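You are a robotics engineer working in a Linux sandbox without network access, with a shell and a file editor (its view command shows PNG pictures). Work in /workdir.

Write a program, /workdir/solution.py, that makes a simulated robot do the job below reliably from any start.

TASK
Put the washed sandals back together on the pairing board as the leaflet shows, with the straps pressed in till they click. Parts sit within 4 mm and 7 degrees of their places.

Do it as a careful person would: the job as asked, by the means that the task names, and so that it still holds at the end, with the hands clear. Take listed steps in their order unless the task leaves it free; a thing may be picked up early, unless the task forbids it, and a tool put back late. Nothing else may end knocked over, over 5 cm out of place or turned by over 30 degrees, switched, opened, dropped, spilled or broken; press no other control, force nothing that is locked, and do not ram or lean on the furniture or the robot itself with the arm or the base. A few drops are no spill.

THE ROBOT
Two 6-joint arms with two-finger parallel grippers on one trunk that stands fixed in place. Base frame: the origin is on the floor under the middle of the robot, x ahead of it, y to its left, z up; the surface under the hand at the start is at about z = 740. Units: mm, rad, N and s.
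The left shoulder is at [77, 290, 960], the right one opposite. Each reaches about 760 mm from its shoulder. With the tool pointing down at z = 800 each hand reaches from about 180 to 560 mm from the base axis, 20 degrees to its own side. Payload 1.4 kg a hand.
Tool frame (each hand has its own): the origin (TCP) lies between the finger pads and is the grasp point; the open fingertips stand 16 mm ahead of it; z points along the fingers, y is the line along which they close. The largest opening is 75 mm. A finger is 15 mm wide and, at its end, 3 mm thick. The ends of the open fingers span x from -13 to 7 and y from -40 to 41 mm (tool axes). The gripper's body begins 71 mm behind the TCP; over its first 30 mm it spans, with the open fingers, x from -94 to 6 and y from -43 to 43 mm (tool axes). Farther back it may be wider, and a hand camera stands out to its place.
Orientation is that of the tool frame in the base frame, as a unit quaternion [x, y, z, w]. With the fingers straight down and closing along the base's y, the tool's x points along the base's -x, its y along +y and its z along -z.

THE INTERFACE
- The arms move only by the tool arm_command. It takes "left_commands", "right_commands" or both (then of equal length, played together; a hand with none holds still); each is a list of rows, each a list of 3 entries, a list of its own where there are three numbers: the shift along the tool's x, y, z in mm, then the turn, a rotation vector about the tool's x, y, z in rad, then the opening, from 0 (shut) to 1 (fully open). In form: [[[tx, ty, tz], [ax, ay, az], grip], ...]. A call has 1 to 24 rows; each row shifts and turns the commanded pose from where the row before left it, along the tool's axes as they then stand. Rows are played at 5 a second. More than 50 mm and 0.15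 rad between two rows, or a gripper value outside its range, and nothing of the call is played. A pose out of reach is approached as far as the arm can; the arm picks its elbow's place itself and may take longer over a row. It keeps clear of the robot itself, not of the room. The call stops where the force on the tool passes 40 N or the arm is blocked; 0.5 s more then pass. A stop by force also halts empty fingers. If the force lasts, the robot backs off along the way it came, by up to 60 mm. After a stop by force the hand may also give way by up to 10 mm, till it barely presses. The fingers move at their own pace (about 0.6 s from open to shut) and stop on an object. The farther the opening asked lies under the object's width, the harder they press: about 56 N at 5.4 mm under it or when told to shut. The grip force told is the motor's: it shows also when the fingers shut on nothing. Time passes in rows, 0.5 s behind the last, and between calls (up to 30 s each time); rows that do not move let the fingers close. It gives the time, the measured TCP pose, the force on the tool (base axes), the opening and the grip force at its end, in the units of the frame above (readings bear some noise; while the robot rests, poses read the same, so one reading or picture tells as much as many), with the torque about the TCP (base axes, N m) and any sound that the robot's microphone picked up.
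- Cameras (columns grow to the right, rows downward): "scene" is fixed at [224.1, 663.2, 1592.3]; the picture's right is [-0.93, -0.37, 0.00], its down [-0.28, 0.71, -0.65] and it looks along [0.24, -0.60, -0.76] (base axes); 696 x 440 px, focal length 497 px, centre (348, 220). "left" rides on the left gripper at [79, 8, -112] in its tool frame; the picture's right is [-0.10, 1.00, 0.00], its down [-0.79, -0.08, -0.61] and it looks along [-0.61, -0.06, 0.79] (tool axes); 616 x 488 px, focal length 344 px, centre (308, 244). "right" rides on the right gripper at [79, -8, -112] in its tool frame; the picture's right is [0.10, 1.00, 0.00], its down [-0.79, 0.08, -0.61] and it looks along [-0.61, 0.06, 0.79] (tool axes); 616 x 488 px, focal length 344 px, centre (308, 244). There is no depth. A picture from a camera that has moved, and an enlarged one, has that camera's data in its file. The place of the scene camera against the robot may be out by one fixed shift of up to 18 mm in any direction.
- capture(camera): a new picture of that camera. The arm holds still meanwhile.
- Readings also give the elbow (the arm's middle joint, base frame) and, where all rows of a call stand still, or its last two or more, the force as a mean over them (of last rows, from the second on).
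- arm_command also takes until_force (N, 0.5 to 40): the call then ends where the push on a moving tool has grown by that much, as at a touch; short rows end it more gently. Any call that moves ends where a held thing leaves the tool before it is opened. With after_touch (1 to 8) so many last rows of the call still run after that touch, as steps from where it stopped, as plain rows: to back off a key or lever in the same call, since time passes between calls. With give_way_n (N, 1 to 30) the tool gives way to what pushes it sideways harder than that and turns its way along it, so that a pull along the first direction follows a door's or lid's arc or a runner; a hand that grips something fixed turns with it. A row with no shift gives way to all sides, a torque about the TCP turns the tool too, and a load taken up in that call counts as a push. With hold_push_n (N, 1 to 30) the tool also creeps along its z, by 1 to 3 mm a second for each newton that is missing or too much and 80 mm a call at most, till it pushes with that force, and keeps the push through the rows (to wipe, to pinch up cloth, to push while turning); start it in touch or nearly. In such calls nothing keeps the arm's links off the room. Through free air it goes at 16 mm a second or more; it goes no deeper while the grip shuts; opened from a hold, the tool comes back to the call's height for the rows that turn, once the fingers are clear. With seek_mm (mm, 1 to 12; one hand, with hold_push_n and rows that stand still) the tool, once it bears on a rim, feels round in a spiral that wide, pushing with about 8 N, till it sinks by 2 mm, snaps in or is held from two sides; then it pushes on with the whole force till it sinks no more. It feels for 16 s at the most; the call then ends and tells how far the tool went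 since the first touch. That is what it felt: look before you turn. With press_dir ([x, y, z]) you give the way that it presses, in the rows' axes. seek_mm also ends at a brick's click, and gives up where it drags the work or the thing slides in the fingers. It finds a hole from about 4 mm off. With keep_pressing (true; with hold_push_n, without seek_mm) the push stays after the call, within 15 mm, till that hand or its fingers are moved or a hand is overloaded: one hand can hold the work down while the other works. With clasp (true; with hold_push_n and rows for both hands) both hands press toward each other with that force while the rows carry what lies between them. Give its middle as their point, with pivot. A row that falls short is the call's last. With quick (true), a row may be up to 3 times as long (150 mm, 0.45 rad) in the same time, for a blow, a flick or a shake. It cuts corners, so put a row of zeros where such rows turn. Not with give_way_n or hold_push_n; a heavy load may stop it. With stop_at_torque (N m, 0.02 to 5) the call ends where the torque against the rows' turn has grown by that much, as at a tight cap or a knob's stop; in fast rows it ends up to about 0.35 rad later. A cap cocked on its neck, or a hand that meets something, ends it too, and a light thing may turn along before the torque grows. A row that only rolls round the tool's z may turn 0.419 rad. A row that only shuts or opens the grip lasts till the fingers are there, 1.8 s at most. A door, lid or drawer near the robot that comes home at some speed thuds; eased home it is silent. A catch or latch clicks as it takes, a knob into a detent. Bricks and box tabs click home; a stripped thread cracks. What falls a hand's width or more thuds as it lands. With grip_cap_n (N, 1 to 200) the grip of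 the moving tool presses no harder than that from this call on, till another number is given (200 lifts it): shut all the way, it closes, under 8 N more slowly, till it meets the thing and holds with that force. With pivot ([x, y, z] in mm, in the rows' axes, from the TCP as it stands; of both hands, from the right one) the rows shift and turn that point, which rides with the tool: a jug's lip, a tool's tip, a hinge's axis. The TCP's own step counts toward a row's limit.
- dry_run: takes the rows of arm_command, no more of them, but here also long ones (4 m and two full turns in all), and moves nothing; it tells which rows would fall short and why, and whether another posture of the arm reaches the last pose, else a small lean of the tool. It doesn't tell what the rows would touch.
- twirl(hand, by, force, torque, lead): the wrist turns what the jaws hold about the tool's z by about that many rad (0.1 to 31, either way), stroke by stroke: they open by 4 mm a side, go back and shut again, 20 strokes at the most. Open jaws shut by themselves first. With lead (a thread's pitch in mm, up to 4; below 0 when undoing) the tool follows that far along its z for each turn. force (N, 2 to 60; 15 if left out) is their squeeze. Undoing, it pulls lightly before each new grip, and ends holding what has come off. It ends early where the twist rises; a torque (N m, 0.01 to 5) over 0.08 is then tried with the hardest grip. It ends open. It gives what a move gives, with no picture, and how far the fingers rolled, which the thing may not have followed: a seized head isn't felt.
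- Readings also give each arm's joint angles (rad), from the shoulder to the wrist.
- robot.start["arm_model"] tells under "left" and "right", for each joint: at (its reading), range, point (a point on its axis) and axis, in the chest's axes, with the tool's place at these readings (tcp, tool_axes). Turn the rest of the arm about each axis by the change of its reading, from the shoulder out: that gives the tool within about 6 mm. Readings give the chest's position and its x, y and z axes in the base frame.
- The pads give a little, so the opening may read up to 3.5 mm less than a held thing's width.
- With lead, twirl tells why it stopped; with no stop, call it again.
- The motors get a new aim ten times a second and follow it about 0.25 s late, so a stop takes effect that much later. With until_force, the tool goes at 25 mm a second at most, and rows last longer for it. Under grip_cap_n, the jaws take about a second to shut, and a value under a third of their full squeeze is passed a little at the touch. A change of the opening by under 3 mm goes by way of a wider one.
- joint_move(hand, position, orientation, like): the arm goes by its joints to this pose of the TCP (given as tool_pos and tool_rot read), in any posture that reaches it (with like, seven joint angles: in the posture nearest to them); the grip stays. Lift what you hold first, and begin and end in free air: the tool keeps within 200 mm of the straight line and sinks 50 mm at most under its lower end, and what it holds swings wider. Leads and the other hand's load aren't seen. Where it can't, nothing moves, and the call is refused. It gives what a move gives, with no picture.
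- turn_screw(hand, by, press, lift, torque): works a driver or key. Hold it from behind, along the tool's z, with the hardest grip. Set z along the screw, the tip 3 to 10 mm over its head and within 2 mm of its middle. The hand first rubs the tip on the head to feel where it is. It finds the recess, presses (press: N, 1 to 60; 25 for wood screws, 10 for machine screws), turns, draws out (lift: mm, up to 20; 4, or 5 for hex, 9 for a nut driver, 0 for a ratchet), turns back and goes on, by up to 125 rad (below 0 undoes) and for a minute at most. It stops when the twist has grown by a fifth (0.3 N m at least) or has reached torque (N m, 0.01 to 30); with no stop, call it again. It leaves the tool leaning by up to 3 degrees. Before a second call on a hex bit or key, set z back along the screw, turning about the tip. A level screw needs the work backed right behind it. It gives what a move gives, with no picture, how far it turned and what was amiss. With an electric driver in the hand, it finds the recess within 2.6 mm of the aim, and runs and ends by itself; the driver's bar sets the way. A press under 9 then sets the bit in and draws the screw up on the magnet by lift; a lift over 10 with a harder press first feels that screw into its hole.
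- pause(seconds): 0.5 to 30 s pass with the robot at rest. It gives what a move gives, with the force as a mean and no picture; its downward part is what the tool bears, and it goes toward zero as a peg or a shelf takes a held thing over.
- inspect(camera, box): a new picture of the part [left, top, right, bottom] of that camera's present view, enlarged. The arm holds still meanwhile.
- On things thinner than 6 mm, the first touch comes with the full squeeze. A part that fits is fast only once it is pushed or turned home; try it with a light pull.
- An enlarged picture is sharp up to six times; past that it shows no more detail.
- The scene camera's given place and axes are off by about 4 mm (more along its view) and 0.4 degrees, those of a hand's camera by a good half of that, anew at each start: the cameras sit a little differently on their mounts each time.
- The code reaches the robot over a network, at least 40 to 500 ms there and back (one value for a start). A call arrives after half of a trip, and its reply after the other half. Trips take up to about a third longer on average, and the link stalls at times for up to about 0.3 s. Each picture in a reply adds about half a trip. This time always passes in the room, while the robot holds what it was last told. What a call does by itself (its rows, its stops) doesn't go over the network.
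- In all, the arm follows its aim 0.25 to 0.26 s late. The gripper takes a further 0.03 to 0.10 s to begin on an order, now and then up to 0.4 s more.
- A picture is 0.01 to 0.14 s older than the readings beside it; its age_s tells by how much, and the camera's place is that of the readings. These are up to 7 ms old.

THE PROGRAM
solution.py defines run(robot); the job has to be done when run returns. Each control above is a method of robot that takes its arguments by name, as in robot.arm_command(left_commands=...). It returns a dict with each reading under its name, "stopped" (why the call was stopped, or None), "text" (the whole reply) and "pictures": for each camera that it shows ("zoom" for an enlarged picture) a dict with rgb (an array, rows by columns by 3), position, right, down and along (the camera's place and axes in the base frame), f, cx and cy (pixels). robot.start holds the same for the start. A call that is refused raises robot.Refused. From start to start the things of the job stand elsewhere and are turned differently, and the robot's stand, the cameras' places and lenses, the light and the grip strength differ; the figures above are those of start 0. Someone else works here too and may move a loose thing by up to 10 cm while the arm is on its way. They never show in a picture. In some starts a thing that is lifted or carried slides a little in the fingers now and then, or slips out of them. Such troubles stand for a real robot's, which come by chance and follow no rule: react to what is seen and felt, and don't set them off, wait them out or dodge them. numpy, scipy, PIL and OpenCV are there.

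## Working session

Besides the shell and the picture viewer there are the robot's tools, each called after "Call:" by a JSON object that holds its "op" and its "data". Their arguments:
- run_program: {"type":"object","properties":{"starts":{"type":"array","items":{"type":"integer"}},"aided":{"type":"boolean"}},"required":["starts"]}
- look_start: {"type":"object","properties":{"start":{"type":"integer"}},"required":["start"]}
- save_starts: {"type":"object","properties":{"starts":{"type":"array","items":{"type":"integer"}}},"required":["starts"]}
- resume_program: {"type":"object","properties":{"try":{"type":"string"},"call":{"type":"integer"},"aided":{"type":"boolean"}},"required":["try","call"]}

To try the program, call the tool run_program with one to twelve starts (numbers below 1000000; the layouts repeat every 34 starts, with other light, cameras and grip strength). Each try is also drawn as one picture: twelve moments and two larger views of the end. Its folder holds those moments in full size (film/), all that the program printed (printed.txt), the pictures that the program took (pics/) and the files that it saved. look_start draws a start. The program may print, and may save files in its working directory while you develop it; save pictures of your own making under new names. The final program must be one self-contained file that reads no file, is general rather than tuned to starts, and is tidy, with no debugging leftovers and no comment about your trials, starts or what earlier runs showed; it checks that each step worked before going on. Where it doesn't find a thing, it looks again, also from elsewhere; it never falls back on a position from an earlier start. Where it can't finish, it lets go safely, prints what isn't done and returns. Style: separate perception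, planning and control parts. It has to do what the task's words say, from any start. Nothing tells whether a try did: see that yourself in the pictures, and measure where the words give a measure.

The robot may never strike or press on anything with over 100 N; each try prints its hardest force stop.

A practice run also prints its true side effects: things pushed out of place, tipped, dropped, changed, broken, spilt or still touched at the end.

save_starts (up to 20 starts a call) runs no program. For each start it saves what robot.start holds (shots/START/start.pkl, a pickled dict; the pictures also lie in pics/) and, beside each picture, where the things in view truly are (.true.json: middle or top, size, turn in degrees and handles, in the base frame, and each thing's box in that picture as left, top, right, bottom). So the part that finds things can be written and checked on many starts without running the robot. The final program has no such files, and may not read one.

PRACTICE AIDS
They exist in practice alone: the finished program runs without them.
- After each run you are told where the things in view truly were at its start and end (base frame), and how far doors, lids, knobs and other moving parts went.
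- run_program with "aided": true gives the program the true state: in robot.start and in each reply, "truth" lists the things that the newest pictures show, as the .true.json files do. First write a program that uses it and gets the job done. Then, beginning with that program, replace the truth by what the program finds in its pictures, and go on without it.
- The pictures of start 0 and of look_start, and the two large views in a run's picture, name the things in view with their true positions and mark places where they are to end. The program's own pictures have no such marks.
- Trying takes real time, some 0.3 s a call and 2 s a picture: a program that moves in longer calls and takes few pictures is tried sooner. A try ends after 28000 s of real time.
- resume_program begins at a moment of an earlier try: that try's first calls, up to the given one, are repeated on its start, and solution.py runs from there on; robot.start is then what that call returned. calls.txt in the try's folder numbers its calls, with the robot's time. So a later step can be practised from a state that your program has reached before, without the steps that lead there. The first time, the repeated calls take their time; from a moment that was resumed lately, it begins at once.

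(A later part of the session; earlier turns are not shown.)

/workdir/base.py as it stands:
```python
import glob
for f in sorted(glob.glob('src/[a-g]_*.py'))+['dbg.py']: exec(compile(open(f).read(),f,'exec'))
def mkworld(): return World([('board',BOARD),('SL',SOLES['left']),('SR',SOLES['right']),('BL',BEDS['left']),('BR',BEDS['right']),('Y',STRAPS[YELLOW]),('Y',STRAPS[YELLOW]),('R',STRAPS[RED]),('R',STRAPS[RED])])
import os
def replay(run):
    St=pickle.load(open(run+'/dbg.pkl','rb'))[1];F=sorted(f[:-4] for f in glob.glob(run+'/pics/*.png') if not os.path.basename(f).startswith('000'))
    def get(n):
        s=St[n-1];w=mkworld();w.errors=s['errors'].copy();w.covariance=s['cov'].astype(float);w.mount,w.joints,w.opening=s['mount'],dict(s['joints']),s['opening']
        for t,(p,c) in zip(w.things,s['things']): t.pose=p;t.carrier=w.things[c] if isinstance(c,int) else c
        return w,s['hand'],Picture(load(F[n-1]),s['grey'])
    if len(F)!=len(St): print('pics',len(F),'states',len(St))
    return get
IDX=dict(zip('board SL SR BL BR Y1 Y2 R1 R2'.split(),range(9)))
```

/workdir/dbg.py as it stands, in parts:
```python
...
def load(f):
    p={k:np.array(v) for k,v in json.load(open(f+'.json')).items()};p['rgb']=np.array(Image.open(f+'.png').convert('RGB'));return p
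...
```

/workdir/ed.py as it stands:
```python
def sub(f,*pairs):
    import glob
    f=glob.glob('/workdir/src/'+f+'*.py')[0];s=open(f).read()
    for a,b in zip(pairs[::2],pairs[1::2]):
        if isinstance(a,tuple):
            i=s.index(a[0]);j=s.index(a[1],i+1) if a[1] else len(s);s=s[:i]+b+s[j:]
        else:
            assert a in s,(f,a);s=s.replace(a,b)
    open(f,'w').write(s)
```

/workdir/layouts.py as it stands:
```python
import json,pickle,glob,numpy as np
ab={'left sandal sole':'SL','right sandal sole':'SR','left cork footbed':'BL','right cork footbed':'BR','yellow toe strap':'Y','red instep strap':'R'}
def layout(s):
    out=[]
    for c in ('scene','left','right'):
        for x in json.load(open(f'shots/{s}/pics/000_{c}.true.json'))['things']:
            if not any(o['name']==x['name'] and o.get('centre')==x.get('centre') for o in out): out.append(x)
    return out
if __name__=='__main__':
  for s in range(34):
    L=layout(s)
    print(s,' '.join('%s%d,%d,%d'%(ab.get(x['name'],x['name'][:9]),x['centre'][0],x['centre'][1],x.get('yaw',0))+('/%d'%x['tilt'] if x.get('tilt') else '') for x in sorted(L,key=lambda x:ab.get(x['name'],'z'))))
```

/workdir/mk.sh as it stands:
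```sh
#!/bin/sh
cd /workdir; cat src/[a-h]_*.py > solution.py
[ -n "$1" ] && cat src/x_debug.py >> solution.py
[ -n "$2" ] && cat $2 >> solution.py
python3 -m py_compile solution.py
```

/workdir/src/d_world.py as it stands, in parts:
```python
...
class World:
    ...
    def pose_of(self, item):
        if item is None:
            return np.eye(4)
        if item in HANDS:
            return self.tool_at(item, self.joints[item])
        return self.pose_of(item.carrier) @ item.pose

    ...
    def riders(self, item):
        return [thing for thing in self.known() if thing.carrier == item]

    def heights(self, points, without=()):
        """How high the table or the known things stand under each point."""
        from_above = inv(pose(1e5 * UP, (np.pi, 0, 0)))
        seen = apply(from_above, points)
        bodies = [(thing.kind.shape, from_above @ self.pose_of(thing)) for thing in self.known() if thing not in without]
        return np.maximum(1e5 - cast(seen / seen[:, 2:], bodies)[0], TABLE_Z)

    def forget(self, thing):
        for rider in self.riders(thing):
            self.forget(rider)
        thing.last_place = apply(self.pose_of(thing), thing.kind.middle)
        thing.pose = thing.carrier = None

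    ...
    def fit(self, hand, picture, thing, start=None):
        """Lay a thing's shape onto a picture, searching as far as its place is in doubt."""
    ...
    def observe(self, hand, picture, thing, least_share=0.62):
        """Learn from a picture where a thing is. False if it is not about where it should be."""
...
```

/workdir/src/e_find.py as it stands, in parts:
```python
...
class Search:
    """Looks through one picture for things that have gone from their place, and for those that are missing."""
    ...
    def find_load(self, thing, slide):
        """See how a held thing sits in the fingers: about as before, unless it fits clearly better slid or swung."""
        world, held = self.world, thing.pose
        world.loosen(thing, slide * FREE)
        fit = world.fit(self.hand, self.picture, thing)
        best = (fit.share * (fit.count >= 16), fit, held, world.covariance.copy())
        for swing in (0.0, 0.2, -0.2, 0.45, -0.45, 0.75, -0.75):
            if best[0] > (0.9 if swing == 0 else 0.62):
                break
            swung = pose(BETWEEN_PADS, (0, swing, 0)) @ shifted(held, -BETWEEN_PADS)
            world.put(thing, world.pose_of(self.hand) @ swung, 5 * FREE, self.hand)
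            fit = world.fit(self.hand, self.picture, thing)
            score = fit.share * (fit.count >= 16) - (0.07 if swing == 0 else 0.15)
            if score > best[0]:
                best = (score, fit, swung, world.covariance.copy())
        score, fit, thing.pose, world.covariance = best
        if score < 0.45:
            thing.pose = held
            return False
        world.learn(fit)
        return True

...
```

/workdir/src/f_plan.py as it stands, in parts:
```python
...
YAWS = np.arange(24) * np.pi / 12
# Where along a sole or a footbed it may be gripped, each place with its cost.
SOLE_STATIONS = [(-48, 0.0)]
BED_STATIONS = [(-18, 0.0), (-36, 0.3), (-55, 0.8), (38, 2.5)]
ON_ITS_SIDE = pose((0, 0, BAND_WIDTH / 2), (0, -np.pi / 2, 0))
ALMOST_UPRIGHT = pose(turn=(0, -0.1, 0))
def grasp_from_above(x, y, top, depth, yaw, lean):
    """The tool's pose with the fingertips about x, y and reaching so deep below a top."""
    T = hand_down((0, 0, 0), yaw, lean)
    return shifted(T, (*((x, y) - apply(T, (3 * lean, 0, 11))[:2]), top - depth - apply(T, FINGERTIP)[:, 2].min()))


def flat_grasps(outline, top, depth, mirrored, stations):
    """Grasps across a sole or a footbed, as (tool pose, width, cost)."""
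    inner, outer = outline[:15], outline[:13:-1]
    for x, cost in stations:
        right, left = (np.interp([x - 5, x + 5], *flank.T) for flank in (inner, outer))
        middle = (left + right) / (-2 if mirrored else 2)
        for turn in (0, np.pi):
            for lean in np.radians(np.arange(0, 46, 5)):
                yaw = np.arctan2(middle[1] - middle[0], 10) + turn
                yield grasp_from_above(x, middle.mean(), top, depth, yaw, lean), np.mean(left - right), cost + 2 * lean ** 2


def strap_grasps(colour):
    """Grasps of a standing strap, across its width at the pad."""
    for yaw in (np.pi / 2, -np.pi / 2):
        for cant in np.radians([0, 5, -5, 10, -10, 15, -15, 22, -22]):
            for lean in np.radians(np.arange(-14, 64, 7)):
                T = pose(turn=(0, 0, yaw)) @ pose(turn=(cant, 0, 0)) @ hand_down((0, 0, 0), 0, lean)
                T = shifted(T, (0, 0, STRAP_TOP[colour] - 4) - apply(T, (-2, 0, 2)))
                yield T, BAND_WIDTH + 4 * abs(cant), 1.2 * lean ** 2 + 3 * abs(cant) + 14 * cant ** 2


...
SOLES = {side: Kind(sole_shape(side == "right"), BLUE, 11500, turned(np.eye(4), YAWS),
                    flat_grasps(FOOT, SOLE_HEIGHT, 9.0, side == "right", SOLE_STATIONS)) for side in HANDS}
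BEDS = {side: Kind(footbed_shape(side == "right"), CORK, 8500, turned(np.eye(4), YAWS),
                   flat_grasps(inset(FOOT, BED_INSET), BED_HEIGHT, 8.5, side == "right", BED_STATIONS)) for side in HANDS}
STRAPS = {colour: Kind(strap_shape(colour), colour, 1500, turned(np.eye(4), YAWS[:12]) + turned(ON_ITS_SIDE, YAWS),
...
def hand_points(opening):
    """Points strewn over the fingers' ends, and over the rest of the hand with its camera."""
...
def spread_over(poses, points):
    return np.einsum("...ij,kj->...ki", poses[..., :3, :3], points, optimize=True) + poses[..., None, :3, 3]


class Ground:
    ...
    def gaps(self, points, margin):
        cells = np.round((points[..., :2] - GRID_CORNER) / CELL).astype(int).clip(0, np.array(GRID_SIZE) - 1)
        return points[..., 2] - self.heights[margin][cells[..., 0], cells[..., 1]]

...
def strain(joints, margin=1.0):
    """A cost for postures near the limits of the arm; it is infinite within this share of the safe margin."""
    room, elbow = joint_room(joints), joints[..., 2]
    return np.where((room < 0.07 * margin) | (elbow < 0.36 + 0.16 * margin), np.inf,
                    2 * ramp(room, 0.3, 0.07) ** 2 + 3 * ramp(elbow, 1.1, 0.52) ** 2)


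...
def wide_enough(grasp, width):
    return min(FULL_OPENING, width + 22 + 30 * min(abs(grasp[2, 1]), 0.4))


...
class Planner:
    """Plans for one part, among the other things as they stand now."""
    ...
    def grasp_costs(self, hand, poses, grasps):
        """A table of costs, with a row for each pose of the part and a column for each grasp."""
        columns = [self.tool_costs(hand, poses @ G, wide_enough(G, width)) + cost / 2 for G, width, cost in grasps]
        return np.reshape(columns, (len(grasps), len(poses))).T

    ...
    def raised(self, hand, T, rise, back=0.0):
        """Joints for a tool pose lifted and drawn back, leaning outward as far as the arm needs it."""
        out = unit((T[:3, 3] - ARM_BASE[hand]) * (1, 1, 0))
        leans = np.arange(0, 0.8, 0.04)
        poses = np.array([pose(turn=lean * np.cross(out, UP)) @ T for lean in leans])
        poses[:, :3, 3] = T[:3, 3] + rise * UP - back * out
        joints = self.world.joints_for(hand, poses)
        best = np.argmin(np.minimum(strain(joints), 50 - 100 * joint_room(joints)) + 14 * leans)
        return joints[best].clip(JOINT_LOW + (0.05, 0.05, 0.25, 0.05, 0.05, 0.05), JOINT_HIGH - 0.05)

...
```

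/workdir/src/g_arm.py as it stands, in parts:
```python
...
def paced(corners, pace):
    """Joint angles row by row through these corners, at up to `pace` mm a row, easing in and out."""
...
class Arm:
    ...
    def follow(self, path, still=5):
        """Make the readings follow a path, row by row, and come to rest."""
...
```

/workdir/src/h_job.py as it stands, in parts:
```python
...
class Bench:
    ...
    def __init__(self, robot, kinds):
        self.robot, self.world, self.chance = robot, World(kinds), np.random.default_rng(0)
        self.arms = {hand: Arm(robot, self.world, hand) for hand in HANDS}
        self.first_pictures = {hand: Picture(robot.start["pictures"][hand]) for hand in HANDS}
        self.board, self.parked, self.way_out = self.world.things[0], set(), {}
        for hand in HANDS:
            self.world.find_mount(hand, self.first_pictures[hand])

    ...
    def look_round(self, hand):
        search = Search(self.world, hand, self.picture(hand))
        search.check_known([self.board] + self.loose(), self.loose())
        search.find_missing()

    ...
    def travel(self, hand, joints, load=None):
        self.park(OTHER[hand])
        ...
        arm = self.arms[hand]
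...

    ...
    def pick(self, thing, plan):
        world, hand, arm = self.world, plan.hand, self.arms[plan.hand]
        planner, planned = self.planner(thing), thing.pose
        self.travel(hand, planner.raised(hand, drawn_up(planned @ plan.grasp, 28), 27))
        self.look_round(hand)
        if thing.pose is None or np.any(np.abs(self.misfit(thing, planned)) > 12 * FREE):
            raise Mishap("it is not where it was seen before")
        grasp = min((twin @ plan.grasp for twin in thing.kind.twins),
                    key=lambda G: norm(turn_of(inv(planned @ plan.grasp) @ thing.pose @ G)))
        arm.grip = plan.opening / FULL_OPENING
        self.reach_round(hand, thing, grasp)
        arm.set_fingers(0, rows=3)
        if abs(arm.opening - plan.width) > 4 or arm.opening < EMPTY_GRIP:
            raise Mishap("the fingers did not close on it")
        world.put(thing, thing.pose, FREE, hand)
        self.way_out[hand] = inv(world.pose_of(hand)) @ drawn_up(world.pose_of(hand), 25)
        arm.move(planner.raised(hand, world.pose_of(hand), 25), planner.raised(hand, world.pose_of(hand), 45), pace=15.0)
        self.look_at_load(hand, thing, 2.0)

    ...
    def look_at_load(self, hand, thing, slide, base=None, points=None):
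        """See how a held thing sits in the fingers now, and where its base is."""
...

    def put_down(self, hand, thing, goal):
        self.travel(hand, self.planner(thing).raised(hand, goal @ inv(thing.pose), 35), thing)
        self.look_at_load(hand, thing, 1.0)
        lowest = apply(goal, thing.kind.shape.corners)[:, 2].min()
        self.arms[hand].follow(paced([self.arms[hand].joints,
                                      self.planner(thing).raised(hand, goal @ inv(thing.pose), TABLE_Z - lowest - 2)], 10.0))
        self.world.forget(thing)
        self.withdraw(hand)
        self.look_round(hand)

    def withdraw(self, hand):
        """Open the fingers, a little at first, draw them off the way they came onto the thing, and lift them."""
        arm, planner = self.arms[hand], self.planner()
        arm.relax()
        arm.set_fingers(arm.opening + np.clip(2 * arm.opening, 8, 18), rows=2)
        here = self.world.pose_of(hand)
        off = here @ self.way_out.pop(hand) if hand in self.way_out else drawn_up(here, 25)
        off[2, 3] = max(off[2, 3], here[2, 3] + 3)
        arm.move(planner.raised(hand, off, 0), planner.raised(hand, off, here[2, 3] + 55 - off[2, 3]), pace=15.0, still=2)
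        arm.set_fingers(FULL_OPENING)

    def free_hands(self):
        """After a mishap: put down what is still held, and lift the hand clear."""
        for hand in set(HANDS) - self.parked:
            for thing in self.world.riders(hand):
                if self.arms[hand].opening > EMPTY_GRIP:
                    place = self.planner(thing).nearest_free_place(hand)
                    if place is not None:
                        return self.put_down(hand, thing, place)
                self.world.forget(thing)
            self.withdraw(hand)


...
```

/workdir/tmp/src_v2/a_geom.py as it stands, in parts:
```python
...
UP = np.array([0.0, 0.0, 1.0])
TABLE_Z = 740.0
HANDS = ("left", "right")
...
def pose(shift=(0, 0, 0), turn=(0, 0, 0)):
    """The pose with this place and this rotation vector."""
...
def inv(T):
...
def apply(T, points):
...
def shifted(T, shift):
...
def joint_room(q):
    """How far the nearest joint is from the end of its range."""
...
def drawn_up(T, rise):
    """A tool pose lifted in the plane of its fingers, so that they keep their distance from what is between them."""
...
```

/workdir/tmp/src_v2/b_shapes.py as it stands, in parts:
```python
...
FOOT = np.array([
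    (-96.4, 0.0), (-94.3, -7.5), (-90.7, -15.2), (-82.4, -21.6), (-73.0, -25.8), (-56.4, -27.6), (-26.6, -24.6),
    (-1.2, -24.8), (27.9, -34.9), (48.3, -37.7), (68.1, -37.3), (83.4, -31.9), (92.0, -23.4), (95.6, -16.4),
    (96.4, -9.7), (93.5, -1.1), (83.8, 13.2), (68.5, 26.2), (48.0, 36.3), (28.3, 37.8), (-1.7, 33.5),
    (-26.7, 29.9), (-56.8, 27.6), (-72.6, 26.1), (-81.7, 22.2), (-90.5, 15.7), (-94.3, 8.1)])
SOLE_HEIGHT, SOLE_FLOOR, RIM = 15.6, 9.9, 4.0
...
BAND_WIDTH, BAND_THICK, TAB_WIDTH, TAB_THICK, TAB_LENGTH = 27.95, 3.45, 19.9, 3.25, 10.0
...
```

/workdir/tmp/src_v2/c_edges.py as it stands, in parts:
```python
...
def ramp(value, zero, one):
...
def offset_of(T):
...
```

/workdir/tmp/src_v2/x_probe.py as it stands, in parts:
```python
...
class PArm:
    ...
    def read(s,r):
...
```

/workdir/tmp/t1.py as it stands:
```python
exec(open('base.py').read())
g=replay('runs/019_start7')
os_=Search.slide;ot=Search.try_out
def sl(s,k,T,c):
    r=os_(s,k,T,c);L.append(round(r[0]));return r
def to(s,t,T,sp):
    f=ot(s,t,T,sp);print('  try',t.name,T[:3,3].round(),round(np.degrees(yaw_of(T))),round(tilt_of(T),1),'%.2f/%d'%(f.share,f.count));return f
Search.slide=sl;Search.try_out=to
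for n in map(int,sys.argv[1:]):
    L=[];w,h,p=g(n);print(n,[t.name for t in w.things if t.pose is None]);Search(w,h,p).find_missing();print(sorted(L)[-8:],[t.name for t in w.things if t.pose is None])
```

```bash
cd /workdir && cat > tmp/e5.py <<'E'
from ed import sub
sub('f_',
'''        best = np.argmin(np.minimum(strain(joints), 50 - 100 * joint_room(joints)) + 14 * leans)
''','''        best = np.argmin(np.minimum(strain(joints), 60 - 100 * np.minimum(joint_room(joints), 0.3)) + 14 * leans)
''',
('def flat_grasps','def strap_grasps'),
'''def flat_grasps(outline, top, mirrored, stations):
    """Grasps across a sole or a footbed, as (tool pose, width, cost)."""
    inner, outer = outline[:15], outline[:13:-1]
    for x, depth, cost in stations:
        right, left = (np.interp([x - 5, x + 5], *flank.T) for flank in (inner, outer))
        middle = (left + right) / (-2 if mirrored else 2)
        for turn in (0, np.pi):
            for lean in np.radians(np.arange(0, 46, 5)):
                yaw = np.arctan2(middle[1] - middle[0], 10) + turn
                yield grasp_from_above(x, middle.mean(), top, depth, yaw, lean), np.mean(left - right), cost + 2 * lean ** 2


''',
('# Where along a sole','ON_ITS_SIDE ='),
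'''# Where along a sole or a footbed it may be gripped, how deep, and at what cost.
SOLE_STATIONS = [(-48, 9.0, 0.0)]
BED_STATIONS = [(-18, 8.5, 0.0), (-36, 8.5, 0.3), (-55, 8.5, 1.5), (38, 8.5, 2.5), (-18, 6.0, 4.0), (-42, 6.0, 4.0)]
''',
'flat_grasps(FOOT, SOLE_HEIGHT, 9.0,','flat_grasps(FOOT, SOLE_HEIGHT,','BED_HEIGHT, 8.5, side','BED_HEIGHT, side')
sub('e_',
'''            if best[0] > (0.9 if swing == 0 else 0.62):''','''            if best[0] > (0.9 if swing == 0 else 0.66):''',
'''            if score > best[0]:
''','''            if score > best[0] and fit.share > (0.72 if best[0] > 0.3 else 0.6):
''',
'if score < 0.45:','if score < 0.3:')
sub('h_',
'self.board, self.parked, self.way_out = self.world.things[0], set(), {}','self.board, self.parked, self.taken_at = self.world.things[0], set(), {}',
'''        self.way_out[hand] = inv(world.pose_of(hand)) @ drawn_up(world.pose_of(hand), 25)
''','''        self.taken_at[hand] = world.pose_of(hand)
''',
'''        off = here @ self.way_out.pop(hand) if hand in self.way_out else drawn_up(here, 25)
''','''        taken_at = self.taken_at.pop(hand, here)
        off = here @ inv(taken_at) @ drawn_up(taken_at, 25)
''',
('    def put_down','    def withdraw'),
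'''    def put_down(self, hand, thing, goal, look=True):
        """Carry a thing over a place and lower it till it rests on what is there."""
        world, arm, planner = self.world, self.arms[hand], self.planner(thing)
        points = apply(goal, thing.kind.underside)
        goal = shifted(goal, np.max(world.heights(points, [thing] + world.riders(thing)) - points[:, 2]) * UP)
        self.travel(hand, planner.raised(hand, goal @ inv(thing.pose), 35), thing)
        if look:
            self.look_at_load(hand, thing, 1.0)
        tool = goal @ inv(thing.pose)
        lowest = apply(tool, np.vstack(hand_points(arm.opening)))[:, 2].min()
        arm.follow(paced([arm.joints, planner.raised(hand, tool, max(-2.0, TABLE_Z + 2 - lowest))], 10.0))
        world.forget(thing)
        self.withdraw(hand)
        self.look_round(hand)

''',
'''                    if place is not None:
                        return self.put_down(hand, thing, place)
''','''                    return self.put_down(hand, thing, self.taken_at[hand] @ thing.pose if place is None else place, look=False)
''')
E
PYTHONPATH=. python3 tmp/e5.py && ./mk.sh dbg; sed -i "s#g=replay('runs/019_start7')#g=replay('runs/'+sys.argv.pop(1))#" tmp/t1.py; python3 tmp/t1.py 021_start1 57; grep -E "found BR" runs/021_start1/log.txt | tail -4; cat > tmp/t3.py <<'E'
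exec(open('base.py').read())
w,h,p=replay('runs/021_start1')(56);t=w.things[4];was=t.pose;w.observe(h,p,w.things[2])
of=World.fit
def f(*a):
    r=of(*a);print('%.2f/%d'%(r.share,r.count),end=' ');return r
World.fit=f
print(Search(w,h,p).find_load(t,1.0),offset_of(inv(was)@t.pose))
E
python3 tmp/t3.py; python3 - <<'E'
import pickle,numpy as np
B=pickle.load(open('/workdir/boards.pkl','rb'))
B={s:(round((x-10)/50)*50+10,round(y/50)*50) for s,(x,y) in B.items()};pickle.dump(B,open('/workdir/boards.pkl','wb'))
E
(python3 plantest.py "range(17)" > tmp/p1.txt & python3 plantest.py "range(17,34)" > tmp/p2.txt; wait; cat tmp/p1.txt tmp/p2.txt)
```

```text
57 ['BR']
  try BR [ 569. -119.  740.] 0 0.0 0.00/0
  try BR [ 569. -119.  740.] 0 0.0 0.00/0
  try BR [ 544. -121.  768.] 0 0.1 0.60/78
  try BR [ 554. -124.  740.] 180 0.0 0.00/0
  try BR [ 554. -124.  740.] 180 0.0 0.00/0
  try BR [ 531. -125.  768.] 180 0.1 0.30/34
  try BR [ 556. -125.  740.] 165 0.0 0.00/0
  try BR [ 556. -125.  740.] 165 0.0 0.00/0
  try BR [ 541. -126.  767.] 165 0.1 0.10/21
  try BR [ 533. -127.  767.] 165 0.1 0.23/39
  try BR [ 567. -122.  740.] -165 0.0 0.00/0
  try BR [ 567. -122.  740.] -165 0.0 0.00/0
  try BR [ 543. -123.  769.] -165 0.0 0.15/16
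  try BR [ 581. -115.  740.] 15 0.0 0.00/0
  try BR [ 581. -115.  740.] 15 0.0 0.00/0
  try BR [ 555. -116.  769.] 15 0.0 0.60/77
[5642, 5828, 5926, 6218, 6427, 6803, 7268, 7677] ['BR']
 594    p84 found BR [ 550.6 -122.9  772. ] yaw 2 tilt 8 share 1.00
 630    p86 found BR [ 550.2 -121.   773.3] yaw 0 tilt 8 share 1.00
 671    p91 found BR [ 550.5 -121.6  773.1] yaw 1 tilt 8 share 0.99
 707    p93 found BR [ 550.7 -122.2  772.5] yaw 1 tilt 8 share 1.00
0.41/61 0.53/54 0.40/45 0.40/51 0.28/18 0.26/28 0.23/11 0.30/22 True [-0.03 -0.18 -0.4  -0.02  0.    0.  ]
0 (560,0): | SL l7 l0 | SR r5 r0 | BL r1 | BR l1 | Y l3:35/15 | Y r3:35/-15 | R l1:28/5 | R r3:35/-15 
1 (560,-50): | SL l0 | SR r0 | BL r6 r1 | BR l3 | Y l4:35/15 | Y r2:-14/10 | R l4:49/0 | R r2:42/0 
2 (460,100): | SL l0 | SR r0 | BL r2 | BR l0 | Y l0:0/0 | Y l0:21/0 | R l0:0/0 ?? 
3 (460,-50): | SL l2 | SR r0 | BL r5 r0 | BR l1 | Y l0:28/0 | Y r0:14/0 | R l3:42/10 | R r1:35/-5 
4 (560,-100): | SL l1 | SR r0 | BL r0 | BR l6 r1 | Y r3:35/-15 | Y r1:-14/10 | R r1:35/-5 | R r8:56/15 r0:-14/0 
5 (560,0): | SL l0 | SR r0 | BL r7 r1 | BR l7 l1 | Y l3:35/15 | Y r3:35/-15 | R l12:56/-22 l1:28/5 | R r11:56/-22 r1:28/-5 
6 (460,0): | SL l0 | SR r5 r0 | BL r5 r0 | BR l0 | Y l0:21/0 | Y r0:21/0 | R l0:7/0 | R r5:7/-22 
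7 (560,-50): | SL l1 | SR r0 | BL r6 r1 | BR l7 r2 | Y r4:35/-22 | Y r2:-14/15 | R l1:35/5 | R r4:49/0 
8 (560,-100): | SL l6 r0 | SR r0 | BL r5 r0 | BR l6 r0 | Y r3:35/-15 | Y r1:-14/10 | R NONE!!! | R r4:14/-22 
9 (510,100): | SL l0 | SR r0 | BL r4 | BR l0 | Y l0:-14/0 | Y l1:35/5 | R l2:42/5 | R r4:7/-22 
10 (510,50): | SL l5 l0 | SR r0 | BL r5 l0 | BR l5 l0 | Y l0:-14/0 | Y r1:35/-5 | R l1:35/5 | R r1:35/-5 
11 (510,50): | SL l5 l0 | SR r0 | BL r2 | BR l0 | Y l0:-14/0 | Y r1:35/-5 | R l3:35/15 | R r0:28/0 
12 (560,50): | SL l0 | SR r6 r0 | BL r6 l1 | BR l1 | Y l2:35/10 | Y r4:35/-15 | R l1:21/5 | R r1:35/-5 
13 (510,50): | SL l0 | SR r0 | BL r1 | BR l5 l0 | Y l0:-14/0 | Y r1:35/-5 | R l1:35/0 | R r5:28/-22 
14 (560,0): | SL l0 | SR r1 | BL r2 | BR l7 l1 | Y l3:35/15 | Y r3:35/-15 | R l2:42/0 | R r1:28/-5 
15 (510,0): | SL l5 l0 | SR r5 r0 | BL r6 r1 | BR l1 | Y l1:28/5 | Y r1:28/-5 | R NONE!!! | R r0:21/0 
16 (560,-50): | SL l0 | SR r6 r1 | BL r1 | BR l4 | Y l4:35/15 | Y r2:-14/15 | R l1:35/5 | R r0:-14/0 
17 (460,-50): | SL l5 l0 | SR r6 r0 | BL r0 | BR l5 r0 | Y l0:28/0 | Y r0:14/0 | R l1:35/0 | R r0:7/0 
18 (510,-50): | SL l0 | SR r0 | BL r0 | BR l7 l1 | Y l1:35/5 | Y r0:-14/0 | R l0:28/0 | R r0:7/0 
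19 (510,-100): | SL l0 | SR r0 | BL r0 | BR l5 r0 | Y r1:35/-5 | Y r0:-14/0 | R l5:7/22 | R r0:0/0 
20 (460,100): | SL l5 l0 | SR r0 | BL r6 l0 | BR l0 | Y l0:0/0 | Y l0:21/0 | R l0:14/0 | R r1:35/0 
21 (510,-50): | SL l0 | SR r0 | BL r5 r0 | BR l1 | Y l1:35/5 | Y r0:-14/0 | R l6:-7/22 | R r3:0/-22 
22 (560,-100): | SL l1 | SR r9 r2 | BL r6 r0 | BR l5 r0 | Y r3:35/-15 | Y r1:-14/10 | R NONE!!! | R r0:-14/0 
23 (560,50): | SL l0 | SR r0 | BL r6 l1 | BR l1 | Y l2:-14/-15 | Y r4:35/-15 | R l1:35/0 | R r1:35/-5 
24 (510,0): | SL l0 | SR r5 r0 | BL r6 r1 | BR l1 | Y l1:28/5 | Y r1:28/-5 | R l1:28/-5 | R r4:28/-22 
25 (460,-50): | SL l0 | SR r0 | BL r0 | BR l6 l1 | Y l0:28/0 | Y r0:14/0 | R l0:14/0 | R r0:0/0 
26 (510,0): | SL l0 | SR r0 | BL r1 | BR l1 | Y l1:28/5 | Y r1:28/-5 | R l7:42/-15 | R r5:49/-10 
27 (460,50): | SL l0 | SR r0 | BL r6 l1 | BR l4 | Y l0:14/0 | Y r0:28/0 | R l0:0/0 | R r0:14/0 
28 (560,50): | SL l5 l0 | SR r1 | BL r4 | BR l1 | Y l2:-14/-15 | Y r4:35/-15 | R l1:35/0 | R r1:35/-5 
29 (560,50): | SL l0 | SR r0 | BL r6 l1 | BR l6 l1 | Y l2:-14/-10 | Y r4:35/-15 | R l2:35/10 | R r9:56/10 r1:35/-5 
30 (510,100): | SL l0 | SR l0 | BL r5 l0 | BR l7 l0 | Y l0:-14/0 | Y l1:35/5 | R l0:21/0 | R r1:35/-5 
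31 (510,-50): | SL l1 | SR r2 | BL r5 r0 | BR l1 | Y l1:35/5 | Y r1:35/0 | R l2:28/10 | R r2:42/0 
32 (510,-50): | SL l0 | SR r0 | BL r0 | BR l1 | Y l1:35/5 | Y r0:-14/0 | R NONE!!! | R r2:42/0 
33 (460,50): | SL l0 | SR r0 | BL r1 | BR l0 | Y l0:14/0 | Y r0:28/0 | R l2:21/15 | R NONE!!! 
```

```bash
cd /workdir && cat > tmp/e6.py <<'E'
from ed import sub
sub('f_','22, -22])','22, -22, 30, -30, 38, -38])',
'apply(T, (-2, 0, 2)))','apply(T, (-2, 0, 2 - 4 * ramp(abs(cant), 0.3, 0.66))))',
'yield T, BAND_WIDTH + 4 * abs(cant), 1.2 * lean ** 2 + 3 * abs(cant) + 14 * cant ** 2','''width = BAND_WIDTH * np.cos(cant) + 7 * abs(np.sin(cant))
                yield T, width, 1.2 * lean ** 2 + 3 * abs(cant) + 14 * cant ** 2''')
E
PYTHONPATH=. python3 tmp/e6.py && ./mk.sh dbg; python3 plantest.py "[8,15,22,32,33]"; grep -h -A8 "PICK [RY].*cant -\?[12][052] " runs/02[01]*/log.txt | grep -E "PICK|in hand" | sed -E 's/.*(lean.*) from.*/\1/; s/.*in hand//' | paste - - | head -12; cat > tmp/t4.py <<'E'
exec(open('base.py').read())
w,h,p=replay('runs/021_start1')(59);t=w.things[4];P=Planner(w,t,np.random.default_rng(0))
for h in HANDS:
    c=P.grasp_costs(h,t.pose[None],t.kind.grasps)[0];print(h,c.reshape(6,20).min(1))
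    print([max(P.ground.gaps(spread_over(t.pose@G,hand_points(wide_enough(G,wd))[0]),0).min() for G,wd,_ in t.kind.grasps[k*20:k*20+20]).round(1) for k in range(6)])
E
python3 tmp/t4.py
```

```text
8 (560,-100): | SL l6 r0 | SR r0 | BL r5 r0 | BR l6 r0 | Y r3:35/-15 | Y r1:-14/10 | R l10:14/38 | R r4:14/-22 
15 (510,0): | SL l5 l0 | SR r5 r0 | BL r6 r1 | BR l1 | Y l1:28/5 | Y r1:28/-5 | R l10:28/38 | R r0:21/0 
22 (560,-100): | SL l1 | SR r9 r2 | BL r6 r0 | BR l5 r0 | Y r3:35/-15 | Y r1:-14/10 | R l9:7/38 | R r0:-14/0 
32 (510,-50): | SL l0 | SR r0 | BL r0 | BR l1 | Y l1:35/5 | Y r0:-14/0 | R l11:14/38 | R r2:42/0 
33 (460,50): | SL l0 | SR r0 | BL r1 | BR l0 | Y l0:14/0 | Y r0:28/0 | R l2:21/15 | R r10:21/-38 
lean 42 cant 10	 [ 0.7 -0.4 -1.  -0.4 -0.4  0.2] width 27.3 reaches 1
lean 63 cant -15	 [-2.  -2.   2.8 -0.8  2.3 -0.5] width 27.3 reaches 3
lean 63 cant -22	 [-0.4 -1.  -0.8 -1.1 -0.2 -0.5] width 27.5 reaches 1
lean 49 cant 15	 [ 1.2 -2.1  0.3 -0.7 -1.4  1. ] width 27.5 reaches 1
lean 42 cant -10	 [-0.6 -0.1  0.3  0.2  0.3 -0.2] width 27.4 reaches 1
lean 35 cant 15	 [ 2.8 -0.6  0.1 -0.5 -3.6 -0.2] width 27.5 reaches 1
lean 35 cant -10	 [ 0.   0.8 -0.2 -1.1 -0.2 -0.3] width 27.5 reaches 1
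lean 35 cant 10	 [ 0.2  1.6  1.4 -0.2 -0.  -1. ] width 27.4 reaches 1
lean 35 cant -15	 [-0.3 -0.6  0.2  0.4  0.4 -0.6] width 27.4 reaches 1
lean 35 cant 10	 [ 1.4  2.7 -1.  -0.1 -1.3  0.8] width 27.4 reaches 1
lean 56 cant 10	 [-0.1  1.4 -2.1 -0.5  0.6 -0.2] width 27.6 reaches 2
lean 35 cant -15	 [-0.1  0.6 -0.9  0.6  0.4 -0.5] width 27.5 reaches 1
left [inf inf inf inf inf inf]
[np.float64(-1.8), np.float64(-1.9), np.float64(-2.2), np.float64(-2.6), np.float64(0.7), np.float64(0.5)]
right [inf inf inf inf inf inf]
[np.float64(-1.8), np.float64(-1.9), np.float64(-2.2), np.float64(-2.6), np.float64(0.7), np.float64(0.5)]
```

```bash
cd /workdir && cat > tmp/e7.py <<'E'
from ed import sub
sub('f_','(-18, 6.0, 4.0), (-42, 6.0, 4.0)','(-18, 5.5, 4.0), (-42, 5.5, 4.0)',
'(self.gaps(tips, 0).min(-1) < 1) |','(self.gaps(tips, 0).min(-1) < 0) |',
'poor_view','awkwardness',
'''"""A cost for leaning so far that the hand's camera hardly sees the seat."""''','''"""A cost for seating a part with a grasp that is canted, or leans so far that the camera hardly sees the seat."""''',
'np.inf if lean > 0.9 else','np.inf if lean > 0.9 or abs(grasp[2, 1]) > 0.45 else')
E
PYTHONPATH=. python3 tmp/e7.py && ./mk.sh dbg; python3 tmp/t4.py | head -3
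```

```text
left [ inf  inf  inf  inf 3.01 4.12]
[np.float64(-1.8), np.float64(-1.9), np.float64(-2.2), np.float64(-2.6), np.float64(1.2), np.float64(1.0)]
right [ inf  inf  inf  inf 2.12 3.57]
```

Call:
{"op": "run_program", "data": {"starts": [42,49,56,66,67,35,36,43], "aided": true}}

```text
start 42: the program ran to its end; ended at 1064 s after 481 calls; force stops 0; side effects: none; picture: runs/022_start42/film.png
truly, at the start (base frame, mm): left sandal sole middle [551.0, 111.0, 748.0], turned -172.0 degrees; left cork footbed middle [497.0, -460.0, 747.0], turned -160.0 degrees; right sandal sole middle [493.0, -321.0, 748.0], turned -3.0 degrees; right cork footbed middle [485.0, 288.0, 747.0], turned 174.0 degrees; yellow toe strap middle [374.0, 3.0, 764.0], turned 26.0 degrees; red instep strap middle [728.0, 226.0, 772.0], turned 175.0 degrees; yellow toe strap middle [419.0, -192.0, 764.0], turned -6.0 degrees; red instep strap middle [640.0, -470.0, 772.0], turned 163.0 degrees; red scrap tray middle [540.0, 550.0, 752.0], turned -90.0 degrees
truly, at the end (base frame, mm): left sandal sole middle [559.0, -43.0, 760.0], turned 1.0 degrees; left cork footbed middle [560.0, -43.0, 769.0], turned 0.0 degrees; right sandal sole middle [558.0, -158.0, 760.0], turned -1.0 degrees; right cork footbed middle [559.0, -158.0, 769.0], turned -1.0 degrees; yellow toe strap middle [600.0, -42.0, 782.0], turned 1.0 degrees; red instep strap middle [734.0, 227.0, 754.0], turned 135.0 degrees; yellow toe strap middle [599.0, -158.0, 782.0], turned -1.0 degrees; red instep strap middle [540.0, -158.0, 790.0], turned 178.0 degrees; steel sieve middle [445.0, -735.0, 748.0], turned -90.0 degrees; red drain bung middle [542.0, -735.0, 760.0], turned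 -90.0 degrees
left sole: the right arm did not get there: stopped in row 12 (right hand): the held thing left the tool; the commanded pose is now the measured one
left footbed: it is not between the fingers
left footbed: the right arm did not get there: stopped in row 9 (right hand): the held thing left the tool; the commanded pose is now the measured one
left instep strap: the fingers did not close on it
left instep strap: it is not where it was seen before
left instep strap: no hand can get at it
left instep strap: no hand can get at it
left instep strap: no hand can get at it
left instep strap: no hand can get at it
left instep strap: no hand can get at it
left instep strap: no hand can get at it
left instep strap: no hand can get at it
left instep strap: no hand can get at it
left instep strap: no hand can get at it
left instep strap: no hand can get at it
Not done: left instep strap

start 49: the program ran to its end; ended at 670 s after 325 calls; force stops 0; side effects: none; picture: runs/022_start49/film.png
truly, at the start (base frame, mm): left sandal sole middle [413.0, 227.0, 748.0], turned -170.0 degrees; left cork footbed middle [421.0, -386.0, 747.0], turned 154.0 degrees; right sandal sole middle [393.0, -186.0, 748.0], turned -180.0 degrees; right cork footbed middle [402.0, 425.0, 747.0], turned 4.0 degrees; yellow toe strap middle [343.0, 33.0, 764.0], turned -86.0 degrees; red instep strap middle [713.0, 259.0, 772.0], turned 0.0 degrees; yellow toe strap middle [330.0, -65.0, 764.0], turned -1.0 degrees; red instep strap middle [573.0, -215.0, 772.0], turned -98.0 degrees
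truly, at the end (base frame, mm): left sandal sole middle [508.0, 60.0, 760.0], turned 0.0 degrees; left cork footbed middle [509.0, 59.0, 769.0], turned 0.0 degrees; right sandal sole middle [510.0, -58.0, 760.0], turned 1.0 degrees; right cork footbed middle [510.0, -58.0, 769.0], turned 1.0 degrees; yellow toe strap middle [549.0, 60.0, 782.0], turned 179.0 degrees; red instep strap middle [490.0, 60.0, 790.0], turned -180.0 degrees; yellow toe strap middle [551.0, -57.0, 782.0], turned 0.0 degrees; red instep strap middle [492.0, -58.0, 790.0], turned 2.0 degrees; steel sieve middle [395.0, -635.0, 748.0], turned -90.0 degrees; red drain bung middle [492.0, -635.0, 760.0], turned -90.0 degrees; red scrap tray middle [490.0, 650.0, 752.0], turned -90.0 degrees; wooden draining board middle [540.0, -635.0, 748.0], turned -90.0 degrees; blue roller brush middle [573.0, -635.0, 771.0], turned -90.0 degrees
right sole: it is not between the fingers
Both sandals are together.

start 56: the program ran to its end; ended at 704 s after 348 calls; force stops 0; side effects: none; picture: runs/022_start56/film.png
truly, at the start (base frame, mm): left sandal sole middle [546.0, 137.0, 748.0], turned 3.0 degrees; left cork footbed middle [544.0, -470.0, 747.0], turned -172.0 degrees; right sandal sole middle [546.0, -300.0, 748.0], turned 176.0 degrees; right cork footbed middle [546.0, 344.0, 747.0], turned 110.0 degrees; yellow toe strap middle [383.0, 216.0, 764.0], turned 145.0 degrees; red instep strap middle [703.0, 230.0, 772.0], turned 155.0 degrees; yellow toe strap middle [380.0, -142.0, 764.0], turned 175.0 degrees; red instep strap middle [374.0, -290.0, 772.0], turned -149.0 degrees; red scrap tray middle [540.0, 550.0, 752.0], turned -90.0 degrees; leaflet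 middle [764.0, -101.0, 883.0], turned -89.0 degrees
truly, at the end (base frame, mm): left sandal sole middle [559.0, -43.0, 760.0], turned 0.0 degrees; left cork footbed middle [558.0, -42.0, 769.0], turned 0.0 degrees; right sandal sole middle [559.0, -158.0, 760.0], turned 0.0 degrees; right cork footbed middle [560.0, -158.0, 769.0], turned 0.0 degrees; yellow toe strap middle [600.0, -43.0, 782.0], turned -180.0 degrees; red instep strap middle [541.0, -43.0, 790.0], turned 179.0 degrees; yellow toe strap middle [600.0, -159.0, 782.0], turned 0.0 degrees; red instep strap middle [541.0, -158.0, 790.0], turned -180.0 degrees; red scrap tray middle [540.0, 550.0, 752.0], turned -90.0 degrees; steel sieve middle [445.0, -735.0, 748.0], turned -90.0 degrees; red drain bung middle [542.0, -735.0, 760.0], turned -90.0 degrees
left sole: it is not where it was seen before
right footbed: the right arm did not get there: stopped in row 11 (right hand): the held thing left the tool; the commanded pose is now the measured one
Both sandals are together.

start 66: the program ran to its end; ended at 733 s after 336 calls; force stops 0; side effects: none; picture: runs/022_start66/film.png
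truly, at the start (base frame, mm): left sandal sole middle [528.0, 184.0, 748.0], turned 3.0 degrees; left cork footbed middle [456.0, -424.0, 747.0], turned -36.0 degrees; right sandal sole middle [519.0, -268.0, 748.0], turned -4.0 degrees; right cork footbed middle [442.0, 363.0, 747.0], turned 42.0 degrees; yellow toe strap middle [341.0, -26.0, 764.0], turned 74.0 degrees; red instep strap middle [724.0, 258.0, 772.0], turned 177.0 degrees; yellow toe strap middle [340.0, 93.0, 764.0], turned -21.0 degrees; red instep strap middle [682.0, -345.0, 772.0], turned 95.0 degrees; leaflet middle [720.0, -67.0, 883.0], turned -89.0 degrees
truly, at the end (base frame, mm): left sandal sole middle [510.0, 7.0, 760.0], turned 1.0 degrees; left cork footbed middle [511.0, 7.0, 769.0], turned 0.0 degrees; right sandal sole middle [508.0, -109.0, 760.0], turned 0.0 degrees; right cork footbed middle [508.0, -109.0, 769.0], turned -1.0 degrees; yellow toe strap middle [549.0, -109.0, 782.0], turned -180.0 degrees; red instep strap middle [714.0, 260.0, 754.0], turned 7.0 degrees; yellow toe strap middle [551.0, 7.0, 782.0], turned 1.0 degrees; red instep strap middle [490.0, -108.0, 790.0], turned 180.0 degrees; steel sieve middle [395.0, -685.0, 748.0], turned -90.0 degrees; red scrap tray middle [490.0, 600.0, 752.0], turned -90.0 degrees; red drain bung middle [492.0, -685.0, 760.0], turned -90.0 degrees; wooden draining board middle [540.0, -685.0, 748.0], turned -90.0 degrees; blue roller brush middle [573.0, -685.0, 771.0], turned -90.0 degrees
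left sole: it is not where it was seen before
left instep strap: the fingers did not close on it
left instep strap: it is not where it was seen before
left instep strap: no hand can get at it
left instep strap: no hand can get at it
left instep strap: no hand can get at it
left instep strap: no hand can get at it
left instep strap: no hand can get at it
left instep strap: no hand can get at it
left instep strap: no hand can get at it
left instep strap: no hand can get at it
left instep strap: no hand can get at it
left instep strap: no hand can get at it
Not done: left instep strap

start 67: the program ran to its end; ended at 786 s after 394 calls; force stops 0; side effects: none; picture: runs/022_start67/film.png
truly, at the start (base frame, mm): left sandal sole middle [364.0, 276.0, 748.0], turned -7.0 degrees; left cork footbed middle [408.0, -392.0, 747.0], turned 9.0 degrees; right sandal sole middle [438.0, -182.0, 748.0], turned 14.0 degrees; right cork footbed middle [376.0, 461.0, 747.0], turned 31.0 degrees; yellow toe strap middle [325.0, 130.0, 764.0], turned 178.0 degrees; red instep strap middle [627.0, 369.0, 772.0], turned -167.0 degrees; yellow toe strap middle [276.0, 8.0, 764.0], turned 3.0 degrees; red instep strap middle [673.0, -210.0, 772.0], turned -170.0 degrees; steel sieve middle [345.0, -585.0, 748.0], turned -90.0 degrees; red drain bung middle [442.0, -585.0, 760.0], turned -90.0 degrees; wooden draining board middle [490.0, -585.0, 748.0], turned -90.0 degrees; blue roller brush middle [523.0, -585.0, 771.0], turned -90.0 degrees; leaflet middle [672.0, 99.0, 883.0], turned -91.0 degrees; leaflet middle [668.0, -590.0, 883.0], turned -90.0 degrees
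truly, at the end (base frame, mm): left sandal sole middle [459.0, 108.0, 760.0], turned 0.0 degrees; left cork footbed middle [460.0, 108.0, 769.0], turned 0.0 degrees; right sandal sole middle [460.0, -7.0, 760.0], turned -1.0 degrees; right cork footbed middle [460.0, -7.0, 769.0], turned -1.0 degrees; yellow toe strap middle [499.0, 108.0, 782.0], turned -180.0 degrees; red instep strap middle [440.0, 108.0, 790.0], turned -179.0 degrees; yellow toe strap middle [501.0, -8.0, 782.0], turned -1.0 degrees; red instep strap middle [442.0, -7.0, 790.0], turned -1.0 degrees; steel sieve middle [345.0, -585.0, 748.0], turned -90.0 degrees; red drain bung middle [442.0, -585.0, 760.0], turned -90.0 degrees; wooden draining board middle [490.0, -585.0, 748.0], turned -90.0 degrees; blue roller brush middle [523.0, -585.0, 771.0], turned -90.0 degrees; red scrap tray middle [440.0, 700.0, 752.0], turned -90.0 degrees; leaflet middle [668.0, -590.0, 883.0], turned -90.0 degrees
right footbed: it does not go into the sole
Both sandals are together.

start 35: the program ran to its end; ended at 641 s after 328 calls; force stops 0; side effects: none; picture: runs/022_start35/film.png
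truly, at the start (base frame, mm): left sandal sole middle [563.0, 183.0, 748.0], turned -1.0 degrees; left cork footbed middle [543.0, -475.0, 747.0], turned 169.0 degrees; right sandal sole middle [517.0, -303.0, 748.0], turned 5.0 degrees; right cork footbed middle [532.0, 395.0, 747.0], turned 6.0 degrees; yellow toe strap middle [395.0, -30.0, 764.0], turned -34.0 degrees; red instep strap middle [716.0, 299.0, 772.0], turned -105.0 degrees; yellow toe strap middle [408.0, -182.0, 764.0], turned 174.0 degrees; red instep strap middle [677.0, -351.0, 772.0], turned -91.0 degrees; red scrap tray middle [540.0, 600.0, 752.0], turned -90.0 degrees
truly, at the end (base frame, mm): left sandal sole middle [559.0, 7.0, 760.0], turned 0.0 degrees; left cork footbed middle [558.0, 8.0, 769.0], turned 0.0 degrees; right sandal sole middle [557.0, -109.0, 760.0], turned 1.0 degrees; right cork footbed middle [557.0, -110.0, 769.0], turned 1.0 degrees; yellow toe strap middle [599.0, 7.0, 782.0], turned 1.0 degrees; red instep strap middle [540.0, 7.0, 790.0], turned 180.0 degrees; yellow toe strap middle [598.0, -109.0, 782.0], turned -178.0 degrees; red instep strap middle [539.0, -109.0, 790.0], turned 0.0 degrees; steel sieve middle [445.0, -685.0, 748.0], turned -90.0 degrees; red scrap tray middle [540.0, 600.0, 752.0], turned -90.0 degrees; red drain bung middle [542.0, -685.0, 760.0], turned -90.0 degrees
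left instep strap: it is not where it was seen before
left instep strap: it is not where it was seen before
left instep strap: the left sole is not seen in its place
Both sandals are together.

start 36: the program ran to its end; ended at 468 s after 243 calls; force stops 0; side effects: none; picture: runs/022_start36/film.png
truly, at the start (base frame, mm): left sandal sole middle [476.0, 320.0, 748.0], turned -18.0 degrees; left cork footbed middle [401.0, -244.0, 747.0], turned 0.0 degrees; right sandal sole middle [418.0, -105.0, 748.0], turned -13.0 degrees; right cork footbed middle [325.0, 554.0, 747.0], turned 80.0 degrees; yellow toe strap middle [317.0, 126.0, 765.0], turned -161.0 degrees; red instep strap middle [471.0, 490.0, 772.0], turned -172.0 degrees; yellow toe strap middle [261.0, -13.0, 764.0], turned 179.0 degrees; red instep strap middle [352.0, -346.0, 772.0], turned -148.0 degrees; leaflet middle [675.0, 50.0, 883.0], turned -90.0 degrees
truly, at the end (base frame, mm): left sandal sole middle [457.0, 159.0, 760.0], turned -1.0 degrees; left cork footbed middle [457.0, 158.0, 769.0], turned -1.0 degrees; right sandal sole middle [459.0, 43.0, 760.0], turned 0.0 degrees; right cork footbed middle [458.0, 43.0, 769.0], turned 0.0 degrees; yellow toe strap middle [498.0, 158.0, 782.0], turned -2.0 degrees; red instep strap middle [439.0, 159.0, 790.0], turned 178.0 degrees; yellow toe strap middle [500.0, 43.0, 782.0], turned 180.0 degrees; red instep strap middle [441.0, 43.0, 790.0], turned 0.0 degrees; steel sieve middle [345.0, -535.0, 748.0], turned -90.0 degrees; red drain bung middle [442.0, -535.0, 760.0], turned -90.0 degrees; wooden draining board middle [490.0, -535.0, 748.0], turned -90.0 degrees; blue roller brush middle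 [523.0, -535.0, 771.0], turned -90.0 degrees; leaflet middle [669.0, -540.0, 883.0], turned -90.0 degrees
left sole: the left arm did not get there: stopped in row 15 (left hand): the held thing left the tool; the commanded pose is now the measured one
Both sandals are together.

start 43: the program ran to its end; ended at 603 s after 296 calls; force stops 0; side effects: none; picture: runs/022_start43/film.png
truly, at the start (base frame, mm): left sandal sole middle [491.0, 336.0, 748.0], turned -9.0 degrees; left cork footbed middle [466.0, -308.0, 747.0], turned 0.0 degrees; right sandal sole middle [480.0, -125.0, 748.0], turned 0.0 degrees; right cork footbed middle [418.0, 559.0, 747.0], turned 106.0 degrees; yellow toe strap middle [494.0, -41.0, 765.0], turned -85.0 degrees; red instep strap middle [667.0, 412.0, 772.0], turned 65.0 degrees; yellow toe strap middle [348.0, 274.0, 764.0], turned -5.0 degrees; red instep strap middle [646.0, -223.0, 772.0], turned -159.0 degrees; steel sieve middle [395.0, -535.0, 748.0], turned -90.0 degrees; red drain bung middle [492.0, -535.0, 760.0], turned -90.0 degrees; wooden draining board middle [540.0, -535.0, 748.0], turned -90.0 degrees; blue roller brush middle [573.0, -535.0, 771.0], turned -90.0 degrees; leaflet middle [721.0, 99.0, 883.0], turned -91.0 degrees; leaflet middle [718.0, -540.0, 883.0], turned -90.0 degrees
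truly, at the end (base frame, mm): left sandal sole middle [508.0, 158.0, 760.0], turned 0.0 degrees; left cork footbed middle [508.0, 158.0, 769.0], turned 1.0 degrees; right sandal sole middle [510.0, 42.0, 760.0], turned 0.0 degrees; right cork footbed middle [511.0, 42.0, 769.0], turned 1.0 degrees; yellow toe strap middle [551.0, 42.0, 782.0], turned -180.0 degrees; red instep strap middle [490.0, 158.0, 790.0], turned 1.0 degrees; yellow toe strap middle [549.0, 158.0, 782.0], turned 0.0 degrees; red instep strap middle [492.0, 42.0, 790.0], turned 180.0 degrees; steel sieve middle [395.0, -535.0, 748.0], turned -90.0 degrees; red drain bung middle [492.0, -535.0, 760.0], turned -90.0 degrees; wooden draining board middle [540.0, -535.0, 748.0], turned -90.0 degrees; blue roller brush middle [573.0, -535.0, 771.0], turned -90.0 degrees; red scrap tray middle [490.0, 750.0, 752.0], turned -90.0 degrees
Both sandals are together.
```

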